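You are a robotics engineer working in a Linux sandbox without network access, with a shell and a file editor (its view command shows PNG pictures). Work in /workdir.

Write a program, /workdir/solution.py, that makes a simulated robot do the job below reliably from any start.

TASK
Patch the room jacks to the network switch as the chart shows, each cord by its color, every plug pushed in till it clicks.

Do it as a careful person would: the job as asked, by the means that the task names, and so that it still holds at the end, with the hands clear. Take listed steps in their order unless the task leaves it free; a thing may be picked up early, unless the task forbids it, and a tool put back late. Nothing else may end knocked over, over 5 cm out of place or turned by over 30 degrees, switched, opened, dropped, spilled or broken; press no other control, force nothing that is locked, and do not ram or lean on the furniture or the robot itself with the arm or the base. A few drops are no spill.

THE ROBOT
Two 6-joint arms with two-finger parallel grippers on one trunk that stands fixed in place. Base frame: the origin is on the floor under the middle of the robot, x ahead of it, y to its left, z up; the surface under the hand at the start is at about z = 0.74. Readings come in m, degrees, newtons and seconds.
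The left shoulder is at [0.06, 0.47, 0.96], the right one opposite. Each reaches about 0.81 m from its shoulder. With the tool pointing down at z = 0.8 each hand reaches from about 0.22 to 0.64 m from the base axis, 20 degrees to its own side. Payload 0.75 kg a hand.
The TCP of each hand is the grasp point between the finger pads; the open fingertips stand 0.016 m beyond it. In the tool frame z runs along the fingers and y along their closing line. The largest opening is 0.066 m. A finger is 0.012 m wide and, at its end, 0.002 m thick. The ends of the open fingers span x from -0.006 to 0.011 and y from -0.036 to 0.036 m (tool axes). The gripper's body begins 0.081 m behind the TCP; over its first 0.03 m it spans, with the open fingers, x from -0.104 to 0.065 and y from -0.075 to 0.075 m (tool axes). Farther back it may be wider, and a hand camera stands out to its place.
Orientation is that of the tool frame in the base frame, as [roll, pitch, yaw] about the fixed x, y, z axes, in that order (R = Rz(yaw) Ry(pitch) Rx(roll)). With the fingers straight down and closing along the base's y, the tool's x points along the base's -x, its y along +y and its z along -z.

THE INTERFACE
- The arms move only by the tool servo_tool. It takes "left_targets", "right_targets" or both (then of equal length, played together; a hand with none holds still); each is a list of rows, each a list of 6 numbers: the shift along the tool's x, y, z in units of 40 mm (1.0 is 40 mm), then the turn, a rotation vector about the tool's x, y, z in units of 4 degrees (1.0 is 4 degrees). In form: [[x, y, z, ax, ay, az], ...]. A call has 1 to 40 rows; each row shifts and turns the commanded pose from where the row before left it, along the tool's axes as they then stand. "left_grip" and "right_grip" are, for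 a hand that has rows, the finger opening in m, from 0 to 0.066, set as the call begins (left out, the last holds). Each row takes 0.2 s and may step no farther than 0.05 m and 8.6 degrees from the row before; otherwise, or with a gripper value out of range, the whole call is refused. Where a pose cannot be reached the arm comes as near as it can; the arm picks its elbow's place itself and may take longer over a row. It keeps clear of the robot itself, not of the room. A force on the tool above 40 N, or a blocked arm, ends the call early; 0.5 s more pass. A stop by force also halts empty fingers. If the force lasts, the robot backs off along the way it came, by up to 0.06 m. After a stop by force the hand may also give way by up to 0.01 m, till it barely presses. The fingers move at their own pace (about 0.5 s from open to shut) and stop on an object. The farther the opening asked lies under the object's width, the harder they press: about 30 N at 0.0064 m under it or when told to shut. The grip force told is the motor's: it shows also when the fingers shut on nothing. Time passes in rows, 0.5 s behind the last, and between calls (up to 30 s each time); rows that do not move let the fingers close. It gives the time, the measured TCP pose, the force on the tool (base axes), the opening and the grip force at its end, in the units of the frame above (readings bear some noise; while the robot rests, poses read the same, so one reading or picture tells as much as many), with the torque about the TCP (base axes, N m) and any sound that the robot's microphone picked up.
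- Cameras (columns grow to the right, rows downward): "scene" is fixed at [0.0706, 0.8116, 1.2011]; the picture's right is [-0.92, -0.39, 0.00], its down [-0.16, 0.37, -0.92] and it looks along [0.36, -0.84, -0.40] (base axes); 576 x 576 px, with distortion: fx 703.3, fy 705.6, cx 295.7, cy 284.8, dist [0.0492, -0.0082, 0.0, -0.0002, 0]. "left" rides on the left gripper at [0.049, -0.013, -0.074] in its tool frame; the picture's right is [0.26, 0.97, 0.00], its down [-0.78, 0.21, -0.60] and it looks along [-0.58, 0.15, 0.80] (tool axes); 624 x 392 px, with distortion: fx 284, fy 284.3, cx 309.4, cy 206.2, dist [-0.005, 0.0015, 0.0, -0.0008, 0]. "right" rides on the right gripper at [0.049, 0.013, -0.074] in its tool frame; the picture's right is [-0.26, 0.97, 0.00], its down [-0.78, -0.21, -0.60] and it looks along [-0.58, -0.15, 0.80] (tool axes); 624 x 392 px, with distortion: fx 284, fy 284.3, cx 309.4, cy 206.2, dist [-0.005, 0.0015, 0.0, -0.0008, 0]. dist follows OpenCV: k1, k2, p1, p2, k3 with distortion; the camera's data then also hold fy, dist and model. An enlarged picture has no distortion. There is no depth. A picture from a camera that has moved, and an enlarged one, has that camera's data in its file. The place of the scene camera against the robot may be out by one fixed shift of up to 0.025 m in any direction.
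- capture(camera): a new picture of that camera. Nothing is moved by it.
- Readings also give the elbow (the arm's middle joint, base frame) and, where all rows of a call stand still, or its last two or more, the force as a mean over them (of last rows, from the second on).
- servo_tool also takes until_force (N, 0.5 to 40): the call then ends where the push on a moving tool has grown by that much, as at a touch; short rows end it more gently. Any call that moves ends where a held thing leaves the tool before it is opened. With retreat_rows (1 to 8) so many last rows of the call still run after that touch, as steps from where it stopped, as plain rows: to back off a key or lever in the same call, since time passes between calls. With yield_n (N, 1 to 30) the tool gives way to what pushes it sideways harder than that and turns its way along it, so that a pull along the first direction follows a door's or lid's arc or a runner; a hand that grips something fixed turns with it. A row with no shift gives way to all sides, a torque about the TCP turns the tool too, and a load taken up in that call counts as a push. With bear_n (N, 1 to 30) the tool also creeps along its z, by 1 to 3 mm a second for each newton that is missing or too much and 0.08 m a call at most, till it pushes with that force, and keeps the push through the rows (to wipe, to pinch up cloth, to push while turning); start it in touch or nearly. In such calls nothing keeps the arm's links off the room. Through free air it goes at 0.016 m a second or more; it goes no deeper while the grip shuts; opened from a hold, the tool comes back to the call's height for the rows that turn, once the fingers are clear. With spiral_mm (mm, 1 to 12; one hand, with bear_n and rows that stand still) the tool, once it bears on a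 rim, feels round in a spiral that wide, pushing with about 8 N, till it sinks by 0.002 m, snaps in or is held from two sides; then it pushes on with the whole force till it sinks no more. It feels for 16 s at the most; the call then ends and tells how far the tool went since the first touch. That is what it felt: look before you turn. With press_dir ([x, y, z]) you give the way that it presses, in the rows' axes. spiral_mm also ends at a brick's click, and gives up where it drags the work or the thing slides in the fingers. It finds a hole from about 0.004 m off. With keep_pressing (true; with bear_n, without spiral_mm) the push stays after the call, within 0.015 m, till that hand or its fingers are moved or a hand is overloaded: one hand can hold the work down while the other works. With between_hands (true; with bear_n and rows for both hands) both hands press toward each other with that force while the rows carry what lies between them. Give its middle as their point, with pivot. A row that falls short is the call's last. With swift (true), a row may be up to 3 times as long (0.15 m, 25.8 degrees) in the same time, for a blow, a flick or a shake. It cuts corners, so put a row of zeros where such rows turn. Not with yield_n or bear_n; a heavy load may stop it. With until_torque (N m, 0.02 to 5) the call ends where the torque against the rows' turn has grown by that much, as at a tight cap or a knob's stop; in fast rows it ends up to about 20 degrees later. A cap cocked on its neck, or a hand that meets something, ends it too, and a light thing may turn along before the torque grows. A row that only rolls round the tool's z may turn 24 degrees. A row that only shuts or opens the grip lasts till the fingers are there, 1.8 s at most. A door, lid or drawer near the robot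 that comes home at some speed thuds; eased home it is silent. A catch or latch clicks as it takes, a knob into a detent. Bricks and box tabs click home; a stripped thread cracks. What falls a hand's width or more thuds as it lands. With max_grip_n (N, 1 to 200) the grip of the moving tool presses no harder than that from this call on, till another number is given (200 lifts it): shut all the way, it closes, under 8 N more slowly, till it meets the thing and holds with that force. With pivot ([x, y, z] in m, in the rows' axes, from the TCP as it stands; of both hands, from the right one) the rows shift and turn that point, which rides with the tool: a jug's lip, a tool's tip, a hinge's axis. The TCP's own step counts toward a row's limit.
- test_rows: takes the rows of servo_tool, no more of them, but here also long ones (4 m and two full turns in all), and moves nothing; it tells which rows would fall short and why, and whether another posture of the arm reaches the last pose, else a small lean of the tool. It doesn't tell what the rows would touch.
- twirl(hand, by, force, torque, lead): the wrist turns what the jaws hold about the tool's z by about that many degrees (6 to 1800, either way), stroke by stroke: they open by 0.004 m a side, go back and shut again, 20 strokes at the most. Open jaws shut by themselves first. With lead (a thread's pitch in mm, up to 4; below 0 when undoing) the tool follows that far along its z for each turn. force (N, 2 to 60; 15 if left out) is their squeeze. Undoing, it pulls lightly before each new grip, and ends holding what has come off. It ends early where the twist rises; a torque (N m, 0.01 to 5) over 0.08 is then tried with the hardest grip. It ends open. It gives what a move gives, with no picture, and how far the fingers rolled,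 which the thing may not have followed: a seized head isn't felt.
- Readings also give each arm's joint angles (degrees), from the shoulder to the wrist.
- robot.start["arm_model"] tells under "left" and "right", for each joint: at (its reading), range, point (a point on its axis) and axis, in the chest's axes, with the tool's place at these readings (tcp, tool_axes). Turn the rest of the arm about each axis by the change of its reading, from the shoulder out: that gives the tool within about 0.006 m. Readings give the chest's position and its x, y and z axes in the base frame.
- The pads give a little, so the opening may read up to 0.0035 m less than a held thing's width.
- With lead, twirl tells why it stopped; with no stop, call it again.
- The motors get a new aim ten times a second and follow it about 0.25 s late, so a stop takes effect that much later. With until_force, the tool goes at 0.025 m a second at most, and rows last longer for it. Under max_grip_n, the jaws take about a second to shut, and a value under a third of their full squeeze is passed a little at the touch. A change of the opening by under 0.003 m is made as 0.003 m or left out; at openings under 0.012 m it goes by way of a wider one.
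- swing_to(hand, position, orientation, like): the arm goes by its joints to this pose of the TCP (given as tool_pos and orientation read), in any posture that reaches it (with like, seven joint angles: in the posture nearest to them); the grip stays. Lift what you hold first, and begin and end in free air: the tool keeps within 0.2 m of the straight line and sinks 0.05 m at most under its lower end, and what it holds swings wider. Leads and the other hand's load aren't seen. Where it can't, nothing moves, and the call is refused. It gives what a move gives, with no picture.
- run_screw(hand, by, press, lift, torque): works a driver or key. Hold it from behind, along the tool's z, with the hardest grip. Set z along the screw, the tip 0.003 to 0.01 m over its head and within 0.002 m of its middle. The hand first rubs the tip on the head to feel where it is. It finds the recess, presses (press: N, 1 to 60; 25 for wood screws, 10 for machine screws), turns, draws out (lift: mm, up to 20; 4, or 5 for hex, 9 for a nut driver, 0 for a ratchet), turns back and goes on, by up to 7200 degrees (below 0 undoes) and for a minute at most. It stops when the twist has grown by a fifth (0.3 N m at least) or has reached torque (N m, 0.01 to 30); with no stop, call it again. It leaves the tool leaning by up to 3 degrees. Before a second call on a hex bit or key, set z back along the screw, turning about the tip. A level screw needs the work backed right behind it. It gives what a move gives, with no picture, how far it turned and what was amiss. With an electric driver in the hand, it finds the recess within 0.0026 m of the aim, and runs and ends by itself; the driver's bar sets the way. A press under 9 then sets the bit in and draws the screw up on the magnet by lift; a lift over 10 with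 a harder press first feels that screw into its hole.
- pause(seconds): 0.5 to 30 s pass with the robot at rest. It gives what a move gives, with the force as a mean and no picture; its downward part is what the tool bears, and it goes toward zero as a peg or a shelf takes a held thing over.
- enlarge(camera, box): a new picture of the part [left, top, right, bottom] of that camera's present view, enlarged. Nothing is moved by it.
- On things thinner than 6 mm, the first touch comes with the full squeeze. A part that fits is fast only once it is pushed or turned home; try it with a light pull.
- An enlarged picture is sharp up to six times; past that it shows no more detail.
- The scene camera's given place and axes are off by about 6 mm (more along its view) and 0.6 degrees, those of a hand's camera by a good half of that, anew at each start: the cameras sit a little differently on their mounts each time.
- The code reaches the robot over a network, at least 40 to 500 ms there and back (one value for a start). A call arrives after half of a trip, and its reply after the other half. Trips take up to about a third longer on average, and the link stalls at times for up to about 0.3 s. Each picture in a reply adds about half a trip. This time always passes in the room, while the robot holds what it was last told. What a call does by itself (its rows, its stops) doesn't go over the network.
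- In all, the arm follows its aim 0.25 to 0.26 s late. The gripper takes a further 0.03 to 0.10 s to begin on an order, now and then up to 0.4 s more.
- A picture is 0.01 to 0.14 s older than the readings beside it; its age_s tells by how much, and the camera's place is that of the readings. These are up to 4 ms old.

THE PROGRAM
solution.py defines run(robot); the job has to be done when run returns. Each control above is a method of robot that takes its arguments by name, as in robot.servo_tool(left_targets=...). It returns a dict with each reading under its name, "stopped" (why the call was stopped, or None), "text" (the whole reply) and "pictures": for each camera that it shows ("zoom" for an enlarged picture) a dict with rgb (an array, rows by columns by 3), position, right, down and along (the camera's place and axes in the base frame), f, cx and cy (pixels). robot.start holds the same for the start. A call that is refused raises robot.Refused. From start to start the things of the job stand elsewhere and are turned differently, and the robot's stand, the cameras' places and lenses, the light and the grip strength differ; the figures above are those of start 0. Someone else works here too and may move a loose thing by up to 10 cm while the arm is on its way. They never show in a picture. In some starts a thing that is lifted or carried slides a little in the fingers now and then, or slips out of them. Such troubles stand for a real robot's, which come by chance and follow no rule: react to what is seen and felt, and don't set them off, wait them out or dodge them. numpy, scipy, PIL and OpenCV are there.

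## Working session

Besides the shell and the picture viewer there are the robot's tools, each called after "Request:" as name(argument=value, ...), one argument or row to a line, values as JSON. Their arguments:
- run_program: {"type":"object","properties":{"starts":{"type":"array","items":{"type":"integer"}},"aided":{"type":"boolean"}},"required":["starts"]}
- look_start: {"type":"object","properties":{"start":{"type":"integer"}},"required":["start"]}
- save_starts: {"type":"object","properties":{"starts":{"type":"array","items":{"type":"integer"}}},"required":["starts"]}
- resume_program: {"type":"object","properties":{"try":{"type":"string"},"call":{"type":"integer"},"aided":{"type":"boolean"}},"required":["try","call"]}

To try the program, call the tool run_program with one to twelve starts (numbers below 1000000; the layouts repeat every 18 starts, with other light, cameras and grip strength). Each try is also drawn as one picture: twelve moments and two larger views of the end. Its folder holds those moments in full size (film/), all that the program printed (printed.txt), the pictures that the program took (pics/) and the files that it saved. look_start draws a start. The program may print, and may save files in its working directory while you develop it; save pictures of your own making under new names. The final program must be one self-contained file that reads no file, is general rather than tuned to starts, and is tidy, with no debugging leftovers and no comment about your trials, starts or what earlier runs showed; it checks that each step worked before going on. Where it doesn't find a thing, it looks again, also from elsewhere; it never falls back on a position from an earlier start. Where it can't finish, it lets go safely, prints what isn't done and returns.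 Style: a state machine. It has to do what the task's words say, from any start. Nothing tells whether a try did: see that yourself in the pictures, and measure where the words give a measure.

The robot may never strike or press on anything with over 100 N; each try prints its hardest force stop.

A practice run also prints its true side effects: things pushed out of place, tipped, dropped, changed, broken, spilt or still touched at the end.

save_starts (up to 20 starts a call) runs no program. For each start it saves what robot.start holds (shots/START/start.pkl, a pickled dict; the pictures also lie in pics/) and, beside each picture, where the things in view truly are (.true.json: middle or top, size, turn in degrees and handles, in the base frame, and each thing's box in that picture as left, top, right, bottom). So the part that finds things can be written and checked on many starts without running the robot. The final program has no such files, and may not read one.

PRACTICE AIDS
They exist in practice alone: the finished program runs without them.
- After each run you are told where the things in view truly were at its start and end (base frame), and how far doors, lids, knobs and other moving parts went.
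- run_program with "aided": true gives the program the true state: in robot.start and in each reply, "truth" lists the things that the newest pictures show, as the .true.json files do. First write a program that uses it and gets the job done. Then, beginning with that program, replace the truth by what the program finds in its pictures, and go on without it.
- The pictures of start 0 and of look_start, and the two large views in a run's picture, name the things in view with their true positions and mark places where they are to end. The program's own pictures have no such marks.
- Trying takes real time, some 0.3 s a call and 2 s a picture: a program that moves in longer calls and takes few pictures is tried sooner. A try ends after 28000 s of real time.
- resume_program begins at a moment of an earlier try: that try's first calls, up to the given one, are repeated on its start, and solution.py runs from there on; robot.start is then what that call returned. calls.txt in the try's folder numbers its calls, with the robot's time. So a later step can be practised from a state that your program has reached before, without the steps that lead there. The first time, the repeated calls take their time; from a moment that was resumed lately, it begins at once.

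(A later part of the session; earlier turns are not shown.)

```bash
cd /workdir; cat src/50_job.py
```

```text
# ---------------------------------------------------------------- the job

CHART_LOOKOUTS = ((0, -6), (0, 4), (0, -16), (0, 14), (0, -26), (0.12, -15), (0.12, -30))
JACK_LOOKOUTS = ((6, 5), (6, 13), (13, 8), (-2, 8))
SEARCH_RADII = np.array([2.0, 2.0, 2.6, 1.5, 3.0]) * MM
PUSHING_FORCES = (8, 12, 16, 20, 24, 28)
PULLING_FORCES = (8, 14, 20, 26)
# Tool places (x, z in the panel's frame) and pitches that pan the camera over the table from one point.
SURVEY_LOOKOUTS = ((-0.151, 0.217, 20), (-0.167, 0.2, 5), (-0.186, 0.189, -10))
MOST_PLANS, MOST_SETBACKS = 150, 80


class Job:
    """The state machine. Each state does one step, checks it and returns the next state."""

    def __init__(self, robot):
        self.robot = robot
        self.arms = [Arm(robot, name) for name in ("left", "right")]
        self.calibration = self.table = self.chart = self.plan = self.way = None
        self.labels = {}
        # The spot that is being gripped (base frame), the plug in the fingers (tool frame) and its jack (base frame).
        self.seen = self.held = self.jack = None
        self.entries = self.plans = self.setbacks = 0
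        self.snagged = False

    def run(self):
        """Whatever goes wrong in a state, a refused call too, is a setback to recover from."""
        state = self.find_panel
        while state:
            note("STATE", state.__name__)  #D
            try:
                state = state()
            except Exception as setback:
                note("SETBACK", state.__name__, setback, "" if isinstance(setback, Setback) else "CRASH " + _tb.format_exc())  #D
                self.setbacks += 1
                self.snagged = isinstance(setback, Snag)
                state = self.recover if self.setbacks < MOST_SETBACKS + 4 else None
        self.report()

    def report(self):
        if not self.chart:
            print("Not done: the panel was not found or its chart could not be read.")
            return
        missing = [f"{colour} in jack {jack + 1} from the left"
                   for colour, jacks in self.chart.items() for jack in jacks if jack not in self.table.filled]
        print("Not done: " + ", ".join(missing) if missing else "All plugs are in.")

    @property
    def panel(self):
        return self.calibration.panel

    @property
    def empty_jacks(self):
        return [jack for jack in ALL_JACKS if jack not in self.table.filled]

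    @property
    def nearest_first(self):
        return sorted(self.arms, key=lambda arm: arm is not self.arm)

    # ---- moving

    @staticmethod
    def go(arm, goal, grip=None):
        """Takes the hand to the goal, above everything that stands on the table."""
        ends = [shifted(pose, (0, 0, max(0, SAFE_Z - pose[2, 3]))) for pose in (arm.pose, goal)]
        if distance(arm.pose, ends[0]) > 12 * MM:
            arm.travel(ends[0])
        arm.travel(ends[1], goal, grip=grip)

    def park(self, arm):
        goal = leaning((0.30, 0.45 * arm.side, 1.02))
        if distance(arm.pose, goal) > 30 * MM:
            self.go(arm, goal)

    def bring(self, arm, goal):
        """Only one hand is before the panel at a time."""
        for other in self.arms:
            if other is not arm:
                self.park(other)
        self.arm = arm
        self.go(arm, goal, WIDE_OPEN)

    def lookout(self, arm, place, yaw=0, pitch=0):
        """A tool pose given in the panel's frame, drawn toward the arm's side till it is in easy reach."""
        poses = [self.panel @ leaning(np.add(place, (0, arm.side * aside, 0)), yaw, pitch) for aside in np.arange(0, 0.3, 0.02)]
        return next((pose for pose in poses if arm.margin([pose]) > 8 and np.linalg.norm(arm.wrist(pose)) < 0.555), poses[-1])

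    @property
    def spot(self):
        """The pose of the spot that is being gripped, without its roll."""
        return self.seen @ frame(roll=-roll_of(self.seen))

    def tool_at_spot(self, above=0, back=0, aside=0):
        """The tool pose of the grasp, or one so far above it along the fingers, and back and aside over the table."""
        grasp = self.plan.grasp
        return backed_off(displaced(self.spot, back, aside) @ inverse(grasp.spot) @ grasp.tool, above)

    def tool_at_jack(self, depth, across=(0, 0), pitch=-2.0, yaw=0.0):
        """The tool pose that has the plug's tip this deep in the jack, tilted about the part that is inside.
        A plug that dips its nose jams, so it is held a little nose up."""
        inside = frame((max(depth, 0) / 2, 0, 0))
        return plug_in(self.jack @ inside @ frame(pitch=pitch, yaw=yaw) @ inverse(inside), depth, across) @ inverse(self.held)

    def depth_read(self):
        return apply(inverse(self.jack) @ self.arm.pose @ self.held, (NOSE[1, 0], 0, 0))[0]

    def check_hold(self):
        if not self.plan.grasp.widths[0] < self.arm.opening < self.plan.grasp.widths[1]:
            raise Setback("the fingers don't hold the plug")

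    def wiggle(self, force):
        """Pushes the plug in with the force, or pulls it out, while rocking it so that it doesn't jam."""
        depth, phases = min(self.depth_read() + np.sign(force) * MM, SEATED_DEPTH), np.arange(1, 17) / 16 * 2 * np.pi
        sideways = 4 * ramp(phases, 2 * np.pi, 1.6 * np.pi)
        self.arm.press([self.tool_at_jack(depth, pitch=3.5 * (np.sin(phase) - 1), yaw=2 * np.sin(2 * phase)) for phase in phases],
                       [self.jack[:3, :3] @ (force, side * np.cos(3 * phase), side * np.sin(3 * phase)) for side, phase in zip(sideways, phases)])
        show_tip(self, f"{force} N")  #D

    def back_out(self):
        """Draws the plug out of its jack. Tells whether it came out."""
        arm = self.arm
        arm.relax()
        for force in PULLING_FORCES:
            if self.depth_read() > 3 * MM:
                self.wiggle(-force)
        arm.relax()
        if self.depth_read() > 6 * MM:
            return False
        arm.travel(shifted(arm.pose, -max(0, self.depth_read() + 15 * MM) * self.jack[:3, 0]), step=5 * MM, free=False)
        return True

    def put_down(self, held, resting):
        """Lays the plug on the table and lets it go."""
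        arm = self.arm
        arm.travel(*carrying_way(arm.pose, held, shifted(resting, (0, 0, 3 * MM))), step=15 * MM, free=False)
        self.table.places[self.plan.jack] = resting
        self.let_go()

    def let_go(self):
        """Opens the fingers and, only once they are open, draws them back."""
        arm = self.arm
        opening = max(22 * MM, min(arm.opening + 6 * MM, 28 * MM))
        for _ in range(3):
            arm.grip(opening)
            if arm.opening > opening - 4 * MM:
                break
        self.held = None
        arm.travel(backed_off(arm.pose, 50 * MM), step=12 * MM)

    # ---- looking

    def sight_panel(self, view, wide=14 * MM):
        """Finds the panel near where it is expected, and calibrates the arm by it. Gives its pose (tool frame) or None."""
        arm = self.arm
        pose = inverse(arm.pose) @ self.panel
        steps = np.arange(-wide, wide + 0.1 * MM, 0.75 * MM)
        pose = best_shift(view, jack_edges(view, self.empty_jacks, 2 * MM), pose, grid([-8 * MM, 0, 8 * MM], steps, steps))
        pose, share, count = fit_pose([view], lambda view, _: panel_outline(view, self.empty_jacks), pose, spread(15, 3), (2, 1.2, 0.6, 0.3))
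        note("  panel", arm.name, round(share, 2), count)  #D
        if share < 0.6 or count < 35:
            snap("nopanel", view, [(apply(pose, np.vstack([e.points for e in panel_outline(view, self.empty_jacks)])), (0, 0, 255))])  #D
            return None
        self.learn_panel(view, pose, count)
        return pose

    def learn_panel(self, view, pose, count):
        """The face's few edges tell its pitch poorly, and its other angles only where several jacks show."""
        turn = 0.7 if count > 150 else 2.0
        self.calibration.learn_panel(self.arm, pose, middle_in_sight(view, pose), spread(1.5, (turn, 6, turn)))

    def still_lying(self, view, plug):
        """Whether the view shows the plug where it lay before."""
        pose = inverse(self.arm.pose) @ plug.pose @ frame(roll=plug.roll)
        return shift_onto_plug(view, plug.colour, pose, 4 * MM)[1] > 0.75

    def loose_plugs(self, view, colour, known):
        """The plugs of a colour that the view shows lying on the table, beside those that are known."""
        arm, tool, found = self.arm, self.arm.pose, []
        seated = [view.project(apply(inverse(tool) @ self.table.at_jack(jack, SEATED_DEPTH), BOOT.mean(0))) for jack in self.table.filled]
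        for place in boot_places(view, tool, colour, apply(self.panel, (-0.15, 0, 0))[:2], (0.15, 0.42)):
            pixel = view.project(apply(inverse(tool), place))
            if (any(np.linalg.norm(pixel - other) < 12 for other in seated)
                    or any(np.linalg.norm(place - apply(plug.pose, BOOT.mean(0))) < 12 * MM for plug in known + found)):
                continue
            flat = inverse(tool) @ frame(place - BOOT.mean(0))
            depth = 10 * MM / max(0.3, unit(apply(tool, view.mount[:3, 3]) - place)[2])
            rating, pose = match_plug(view, colour, flat, grid([0], [0], range(0, 360, 10)), 6 * MM, (-depth, 0, depth))[0]
            if rating < 0.45:
                continue
            close = arm.look_closely(apply(pose, corners([[-0.045, -0.02, -0.01], [0.025, 0.02, 0.01]]))).of_colour(colour)
            pose, share, rating = find_plug(close, tool, colour, pose, 4 * MM)
            note("  plug", colour, rpy(inverse(self.panel) @ tool @ pose), round(share, 2), round(rating, 2))  #D
            snap("plug", close, [(plugpts(close, pose), (0, 255, 255))])  #D
            plug = loose_plug(colour, tool @ pose)
            if (rating > 0.45 and share > 0.5 and rating + share > 1.2
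                    and all(distance(plug.pose, other.pose) > 12 * MM for other in known + found)
                    and all(distance(plug.pose, other) > 30 * MM for other in self.table.seated(colour))):
                found.append(plug)
                if not self.plans and lies_flat(plug.pose):
                    self.calibration.learn_height(arm, pose)
                    tool = arm.pose
            if len(found) == self.table.unseen(colour):
                break
        return found

    def spot_plugs(self, view, earlier):
        """Adds the plugs that the view shows to those on the table. Those that lie as they did earlier need no closer look."""
        table = self.table
        for colour in self.chart:
            own = view.of_colour(colour)
            for plug in earlier:
                known = [other for other in table.plugs if other.colour == colour]
                if (plug.colour == colour and table.unseen(colour) and self.still_lying(own, plug)
                        and all(distance(plug.pose, other.pose) > 12 * MM for other in known)):
                    table.plugs.append(plug)
            if table.unseen(colour):
                table.plugs += self.loose_plugs(own, colour, [plug for plug in table.plugs if plug.colour == colour])

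    def sight_plug(self, wide, afresh=False):
        """Measures the plug that is to be taken, if it lies within this distance of where it was last seen.
        Afresh, it may also be tilted otherwise. Tells whether it was seen."""
        arm, colour = self.arm, self.plan.plug.colour
        expected = inverse(arm.pose) @ self.seen
        view = arm.look_closely(apply(expected, corners(PLUG_BODY + np.array([[-1], [1]]) * (wide + 2 * MM)))).of_colour(colour)
        pose, share, rating = (find_plug(view, arm.pose, colour, expected, wide) if afresh
                               else refit_plug(view, colour, shift_onto_plug(view, colour, expected, wide)[0], pitch=1.5))
        note("  sight plug", rpy(inverse(expected) @ pose), round(share, 2), round(rating, 2), contact_contrast(view, pose))  #D
        snap("sight", view, [(plugpts(view, pose), (0, 255, 255))])  #D
        if rating < 0.45 or share < 0.45 or rating + share < 1.1 or distance(pose, expected) > (4 if afresh else 2) * wide + 2 * MM:
            return False
        self.seen = arm.pose @ pose
        return True

    def sight_cord(self, wide):
        """Measures the spot of the cord that is to be pinched, as sight_plug does a plug."""
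        arm, colour = self.arm, self.plan.plug.colour
        expected = inverse(arm.pose) @ self.seen
        view = arm.look_closely(apply(expected, grid([-1, 1], [-1, 1], [-0.2]) * (wide + 14 * MM))).of_colour(colour)
        pose, rating = match_cord(view, colour, expected, wide)
        note("  sight cord", rpy(inverse(expected) @ pose), round(rating, 2))  #D
        snap("cord", view, [(apply(pose, grid(np.arange(-11, 12, 2), [-2.3, 2.3], [-4]) * MM), (0, 255, 255))])  #D
        if rating > 0.4:
            self.seen = arm.pose @ pose
        return rating > 0.4

    def sight_spot(self, wide):
        return self.sight_cord(wide) if self.plan.grasp.widths == ON_CORD else self.sight_plug(wide)

    def view_held(self):
        """A close view of the plug in the fingers. Checks that no other cord is caught between them over it."""
        self.check_hold()
        held, half = self.held @ self.plan.grasp.spot, self.arm.opening / 2
        view = self.arm.look_closely(apply(held, np.array([[-41, -6, -7], [-41, 6, -7], [18, -10, 8], [18, 10, 8]]) * MM))
        rows = apply(inverse(held), BETWEEN_TIPS)[0] + np.arange(-10, 7, 4) * MM
        top = view.project(apply(held, grid(rows, np.linspace(-0.8, 0.8, 11) * half, [half + 1.5 * MM])))
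        covered = sample(view.cords(set(COLOURS) - {self.plan.plug.colour}), top).reshape(5, -1).mean(1)
        note("  covered", covered.round(2))  #D
        if covered.min() > 0.25:
            snap("caught", view)  #D
            raise Snag("another cord is caught in the fingers")
        return view

    def sight_held(self):
        """Measures how the plug sits between the fingers, and checks that it can be pushed in so."""
        arm, view = self.arm, self.view_held()
        pose, share = fit_held_plug(view, self.held)
        note("  held", rpy(inverse(self.plan.grasp.held) @ pose), round(share, 2), contact_contrast(view, pose))  #D
        snap("held", view, [(plugpts(view, pose), (0, 255, 255))])  #D
        gripped = apply(inverse(pose), BETWEEN_TIPS)
        if share < 0.5 or not -20 * MM < gripped[0] < -4 * MM or not -12 * MM < gripped[2] < 3 * MM:
            raise Setback("the plug sits badly in the fingers")
        if share > 0.7 and right_way_round(view, pose) is not pose:
            raise Setback("the plug is upside down")
        tool = self.table.at_jack(self.plan.jack, SEATED_DEPTH) @ inverse(pose)
        if arm.margin([tool]) < 0.5 or self.table.clearance(apply(tool, hand_points(arm.opening)), self.table.filled) < 0.5 * MM:
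            raise Setback("the hand has no room at the jack")
        self.held = pose

    def sight_jack(self, wide, deviations):
< truncated lines 283-318 >
...een is not None:
                self.learn_panel(view, seen, 0)
            for place, yaw, pitch in (((-0.09, 0.05, 0.07), 0, 20), ((-0.12, 0.15, 0.08), -35, 10),
                                      ((-0.11, 0, 0.08), 30, 15), ((-0.19, 0.05, 0.12), 0, 15)):
                arm.travel(self.lookout(arm, np.multiply(place, (1, arm.side, 1)), yaw * arm.side, pitch))
                self.sight_panel(arm.look())
        note("PANEL", rpy(self.panel))  #D
        return self.read_labels

    def read_labels(self):
        """Reads what is written over each jack."""
        self.labels = {}
        for arm, aside in itertools.product(self.nearest_first, (0, 0.08, -0.08)):
            self.bring(arm, self.lookout(arm, (-0.14, aside, 0.13), 0, 45))
            for row in (ROOM_JACKS, SWITCH_JACKS):
                unread = [jack for jack in ALL_JACKS if JACK_Y[jack] in row and jack not in self.labels]
                if unread:
                    view = arm.look_closely(apply(inverse(arm.pose) @ self.panel, corners(box_of(row) * [0, 1, 1])))
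                    panel = self.sight_panel(view)
                    snap("labels", view)  #D
                    for jack in unread * (panel is not None):
                        label = jack_label(view, panel, jack)
                        if label:
                            self.labels[jack] = label
            if len(self.labels) == len(JACK_Y):
                return self.read_chart
        raise Setback("the labels can't be read")

    def read_chart(self):
        """Reads from the chart which room jack and which port each colour joins.
        The fingers hide a part of it, so its cells are gathered over several looks."""
        rows = [{jack: label for jack, label in self.labels.items() if JACK_Y[jack] in row} for row in (ROOM_JACKS, SWITCH_JACKS)]
        between_fingers = np.vstack([finger_points(np.array([TIP_FRONT, FINGER_ROOT]), side, WIDE_OPEN) for side in (1, -1)])
        jacks = {}
        for arm, (aside, yaw) in itertools.product(self.nearest_first, CHART_LOOKOUTS):
            self.bring(arm, self.lookout(arm, (-0.16, aside * arm.side, 0.2), yaw * arm.side, 15))
            view = arm.look_closely(between_fingers)
            snap("chart", view)  #D
            for (colour, end), word in chart_cells(view, inverse(arm.pose) @ self.panel).items():
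                jack = same_word(word, rows[end])
                if jack is not None:
                    jacks[colour, end] = jack
            note("CHART", jacks)  #D
            if len(set(jacks.values())) == 2 * len(COLOURS):
                self.chart = {colour: (jacks[colour, 0], jacks[colour, 1]) for colour in COLOURS}
                return self.survey
        raise Setback("the chart can't be read")

    def survey(self):
        """Looks over the table till all loose plugs are found, or at least their cords lead to them."""
        table = self.table
        self.plan = self.jack = None
        if len(table.filled) == 2 * len(self.chart):
            return self.verify
        earlier, table.plugs, table.top = [plug for plug in table.plugs if plug.sure], [], TopView(self.panel)
        offset = (0, 0.05, -0.05)[self.setbacks % 3]
        for index, (aside, arm) in enumerate(itertools.product((offset, 0.2), self.nearest_first)):
            for x, z, pitch in SURVEY_LOOKOUTS:
                self.bring(arm, self.lookout(arm, (x, aside * arm.side, z), -10 * arm.side, pitch))
                view = arm.look()
                self.sight_panel(view)
                snap("scan", view)  #D
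                self.spot_plugs(view, earlier)
                table.top.add(view, arm.pose)
            inferred = [plug for colour in self.chart for plug in table.inferred(colour)] if index else []
            if sum(plug.length > CORD_LENGTH / 2 for plug in inferred) == sum(map(table.unseen, self.chart)):
                break
        table.plugs += inferred
        show_table(self)  #D
        return self.choose

    def choose(self):
        self.plans += 1
        if self.plans > MOST_PLANS:
            return self.withdraw
        self.plan = self.table.next_plan(self.chart)
        if not self.plan:
            raise Setback("no plug that can be taken was seen")
        show_plan(self)  #D
        return self.peek

    def peek(self):
        """Looks down the way that the fingers will come, to see whether all lies as planned and what lies across it."""
        plan, table = self.plan, self.table
        arm, planned, grasp = plan.arm, plan.plug, plan.grasp
        self.bring(arm, peephole(arm, planned.pose @ grasp.tool))
        pinching = grasp.widths == ON_CORD
        self.seen = planned.pose @ (grasp.spot if pinching else frame(roll=planned.roll))
        if not (self.sight_cord(22 * MM) if pinching else self.sight_plug(12 * MM, afresh=True)):
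            table.plugs = table.others(planned)
            raise Setback("the plug is not where it was")
        plug = loose_plug(planned.colour, self.seen)
        change = inverse(planned.pose) @ plug.pose
        if not pinching and (distance(plug.pose, planned.pose) > 14 * MM or abs(heading(change)) > 14 or abs(pitch_of(change)) > 10
                             or mismatch(grasp, plug.roll) > 1.15):
            table.plugs, self.way = table.others(planned) + [plug], None
        else:
            if not pinching:
                self.seen = turned(levelled(self.seen), plug.roll, pitch_of(plug.pose))
            around = apply(inverse(arm.pose) @ self.spot, corners(np.array([[-75, -30, -6], [20, 30, 15]]) * MM))
            self.way = table.way_in(plan, arm.look_closely(around), self.spot)
        if not self.way:
            table.tried.append(plan)
            return self.choose
        return self.approach

    def approach(self):
        """Closes in on the spot, looking again at each step. Shut fingers push hanging cords aside as they move over it and open."""
        arm, grasp, (back, aside, parting, _) = self.arm, self.plan.grasp, self.way
        self.go(arm, self.tool_at_spot(HOVER, back, aside), 0 if parting else grasp.opening)
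        seen = self.sight_spot(12 * MM)
        if parting:
            arm.travel(self.tool_at_spot(parting, back, aside), self.tool_at_spot(parting, back), step=8 * MM, free=False)
            arm.grip(grasp.opening)
        else:
            arm.travel(self.tool_at_spot(24 * MM, back), step=10 * MM)
        if not self.sight_spot(5 * MM if seen and not parting else 10 * MM) and not seen:
            raise Setback("the plug is not where it was")
        arm.travel(self.tool_at_spot(0 if back else 7 * MM, back), step=6 * MM, free=not back)
        self.sight_spot(3 * MM)
        return self.take

    def take(self):
        """Sets the fingertips on the table, if the spot lies on it, and grips."""
        arm, grasp, goal = self.arm, self.plan.grasp, self.tool_at_spot()
        arm.travel(goal, step=4 * MM, free=False)
        note("  landed", ((arm.pose - goal)[:3, 3] / MM).round(1), arm.force)  #D
        if lies_flat(self.plan.plug.pose @ grasp.spot) and arm.pose[2, 3] - goal[2, 3] < 7 * MM:
            depth, force = (3 * MM, 5) if grasp.widths == ON_CORD else (0, 2)
            arm.press([shifted(goal, (0, 0, -depth))], [np.array([0, 0, -force - 5 * abs(goal[2, 1])])])
        note("  pressed", ((arm.pose - goal)[:3, 3] / MM).round(1), arm.force)  #D
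        if arm.pose[2, 3] - goal[2, 3] > 6.5 * MM:
            raise Setback("the fingers came down on something")
        arm.grip(0)
        self.held = grasp.held
        note("  closed", arm.opening, ((arm.pose - goal)[:3, 3] / MM).round(1), arm.force)  #D
        self.check_hold()
        return self.lift

    def lift(self):
        """Draws what is held out from under the cords by the way that the fingers came, and lifts it."""
        arm, way = self.arm, self.way
        drawn = shifted(arm.pose, levelled(self.seen)[:3, :3] @ (-way.retreat, way.aside, way.retreat / 10))
        arm.travel(drawn, backed_off(drawn, HOVER), step=12 * MM)
        self.check_hold()
        return self.carry if self.plan.resting is None else self.lay_down

    def lay_down(self):
        self.view_held()
        self.put_down(self.held, self.plan.resting)
        self.table.plugs = self.table.others(self.plan.plug)
        self.table.tried.append(self.plan)
        return self.survey

    def carry(self):
        self.sight_held()
        self.jack, self.entries = jack_pose(self.panel, self.plan.jack), 0
        self.arm.travel(*carrying_way(self.arm.pose, self.held, self.jack_lookouts()[0]), step=20 * MM)
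        return self.find_jack

    def jack_lookouts(self):
        """Poses of the plug at which the camera sees past it to the jack."""
        return [plug_in(self.jack, -STANDOFF, (-aside * self.arm.side * MM, -below * MM)) for aside, below in JACK_LOOKOUTS]

    def find_jack(self):
        for index, place in enumerate(self.jack_lookouts()):
            if index or self.entries:
                self.arm.travel(place @ inverse(self.held), step=8 * MM)
            self.sight_held()
            if self.sight_jack(13 * MM, spread(5, (1, 2, 1))):
                return self.aim
        raise Setback("the jack is not in sight")

    def aim(self):
        """Brings the plug's tip straight before the jack and measures both once more."""
        self.arm.travel(self.tool_at_jack(-20 * MM), self.tool_at_jack(-11 * MM), step=6 * MM)
        self.sight_held()
        self.sight_jack(4 * MM, spread(1.5, (0.5, 1.5, 0.5)))
        return self.enter

    def enter(self):
        """Sets the nose on the jack and circles it there under a light push, so that it slips in."""
        arm, steps = self.arm, np.arange(30)
        arm.clicked = False
        arm.travel(self.tool_at_jack(-4 * MM), self.tool_at_jack(1 * MM), step=3 * MM, free=False)
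        show_tip(self, "in")  #D
        radii = np.minimum(1, steps / 20) * np.minimum(1, steps[::-1] / 3)
        circle = radii[:, None] * np.column_stack([np.cos(36 * DEG * steps), np.sin(36 * DEG * steps)])
        arm.press([self.tool_at_jack(1.5 * MM, SEARCH_RADII[self.entries] * point) for point in circle],
                  [self.jack[:3, :3] @ (4.5, *(2 * point)) for point in circle])
        show_tip(self, "circle")  #D
        return self.push

    def push(self):
        """Pushes harder and harder till the latch clicks, as long as the plug goes in as far as it should."""
        arm = self.arm
        for force in PUSHING_FORCES:
            self.wiggle(force)
            if arm.clicked:
                return self.release
            if self.depth_read() < min((force - 2) / 3, 8) * MM:
                break
        snap("blocked", arm.look_closely(apply(self.held, grid([-10, 20], [-12, 12], [-5, 12]) * MM)))  #D
        self.entries += 1
        if not self.back_out():
            return self.release
        if self.entries == len(SEARCH_RADII):
            raise Setback("the plug doesn't go in")
        return self.find_jack

    def release(self):
        self.table.filled[self.plan.jack] = self.plan.plug.colour
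        self.table.plugs = self.table.others(self.plan.plug)
        self.arm.relax()
        self.let_go()
        return self.survey

    def verify(self):
        """Looks closely at the plugged jacks. One that has lost its plug counts as empty again,
        and a plug that stands out is taken anew."""
        table, unsure = self.table, dict(self.table.filled)
        for arm, aside, row in itertools.product(self.nearest_first, (0, 0.05, -0.05), (ROOM_JACKS, SWITCH_JACKS)):
            jacks = {jack: colour for jack, colour in table.filled.items() if JACK_Y[jack] in row}
            if not unsure.keys() & jacks:
                continue
            self.bring(arm, self.lookout(arm, (-0.07, row.mean() + aside, 0.12), 0, 22))
            view = arm.look_closely(apply(inverse(arm.pose) @ self.panel, corners(box_of(row) * [0, 1, 0.8] - [[0.03, 0, 0], [0, 0, 0]])))
            panel = self.sight_panel(view)
            panel = inverse(arm.pose) @ self.panel if panel is None else panel
            for jack, shortfall in shortfalls(view, panel, jacks).items():
                if jack in unsure and shortfall > 3 * MM:
                    return self.reseat(jack, shortfall)
                unsure.pop(jack, None)
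            lost = [jack for jack in unsure.keys() & jacks if dark_jacks(view, panel)[jack] > 0]
            for jack in lost:
                del table.filled[jack]
            note("  unsure", unsure, "lost", lost)  #D
            if lost:
                return self.survey
        return self.withdraw

    def reseat(self, jack, shortfall):
        table = self.table
        plug = Plug(table.filled.pop(jack), table.at_jack(jack, SEATED_DEPTH - shortfall))
        self.plan = table.insertion(plug, [], jack, table.pushers(jack, PLAIN_GRASPS))
        self.plans += 1
        if not self.plan or self.plans > MOST_PLANS:
            raise Setback("a plug that stands out can't be taken")
        self.seen, self.way = plug.pose, Way(0, 0, 0, 30 * MM)
        self.bring(self.plan.arm, self.tool_at_spot(90 * MM))
        return self.approach

    def recover(self):
        """After a setback: leaves a plug that has clicked in, lays any other back, and starts afresh."""
        arm, plan = self.arm, self.plan
        if plan and not any(plan is each for each in self.table.tried):
            self.table.tried.append(plan)
        if self.held is not None and (plan.grasp.widths == ON_CORD or arm.opening > 1 * MM) and (arm.pose @ self.held)[2, 3] > TABLE_Z + 25 * MM:
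            return self.lay_back
        if arm.pose[2, 3] < SAFE_Z - 20 * MM:
            self.let_go()
        self.held = None
        if self.setbacks >= MOST_SETBACKS:
            return self.withdraw
        return self.survey if self.chart else self.read_labels if self.table else self.find_panel

    def lay_back(self):
        """Lays the plug where it is easier to take or, if it is caught, where it was taken; failing that, down where it is."""
        arm, plan, held = self.arm, self.plan, self.held
        if self.jack is not None:
            if arm.clicked and distance(arm.pose @ held, plug_in(self.jack, SEATED_DEPTH)) < 6 * MM or not self.back_out():
                return self.release
        relay = not self.snagged and self.table.relay(plan.plug, plan.jack, [(0, arm, plan.grasp)])
        origin = displaced(plan.plug.pose, self.way.retreat, self.way.aside)
        self.held = None
        try:
            self.put_down(*((plan.grasp.held, relay.resting) if relay else (inverse(plan.grasp.tool), origin)))
        except Snag:
            here = lying(arm.pose @ held)
            self.put_down(held, shifted(here, (min(0, self.panel[0, 3] - 80 * MM - here[0, 3]), 0, 0)))
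        return self.recover

    def withdraw(self):
        for arm in self.nearest_first:
            self.park(arm)
        return None


def run(robot):
    Job(robot).run()
```

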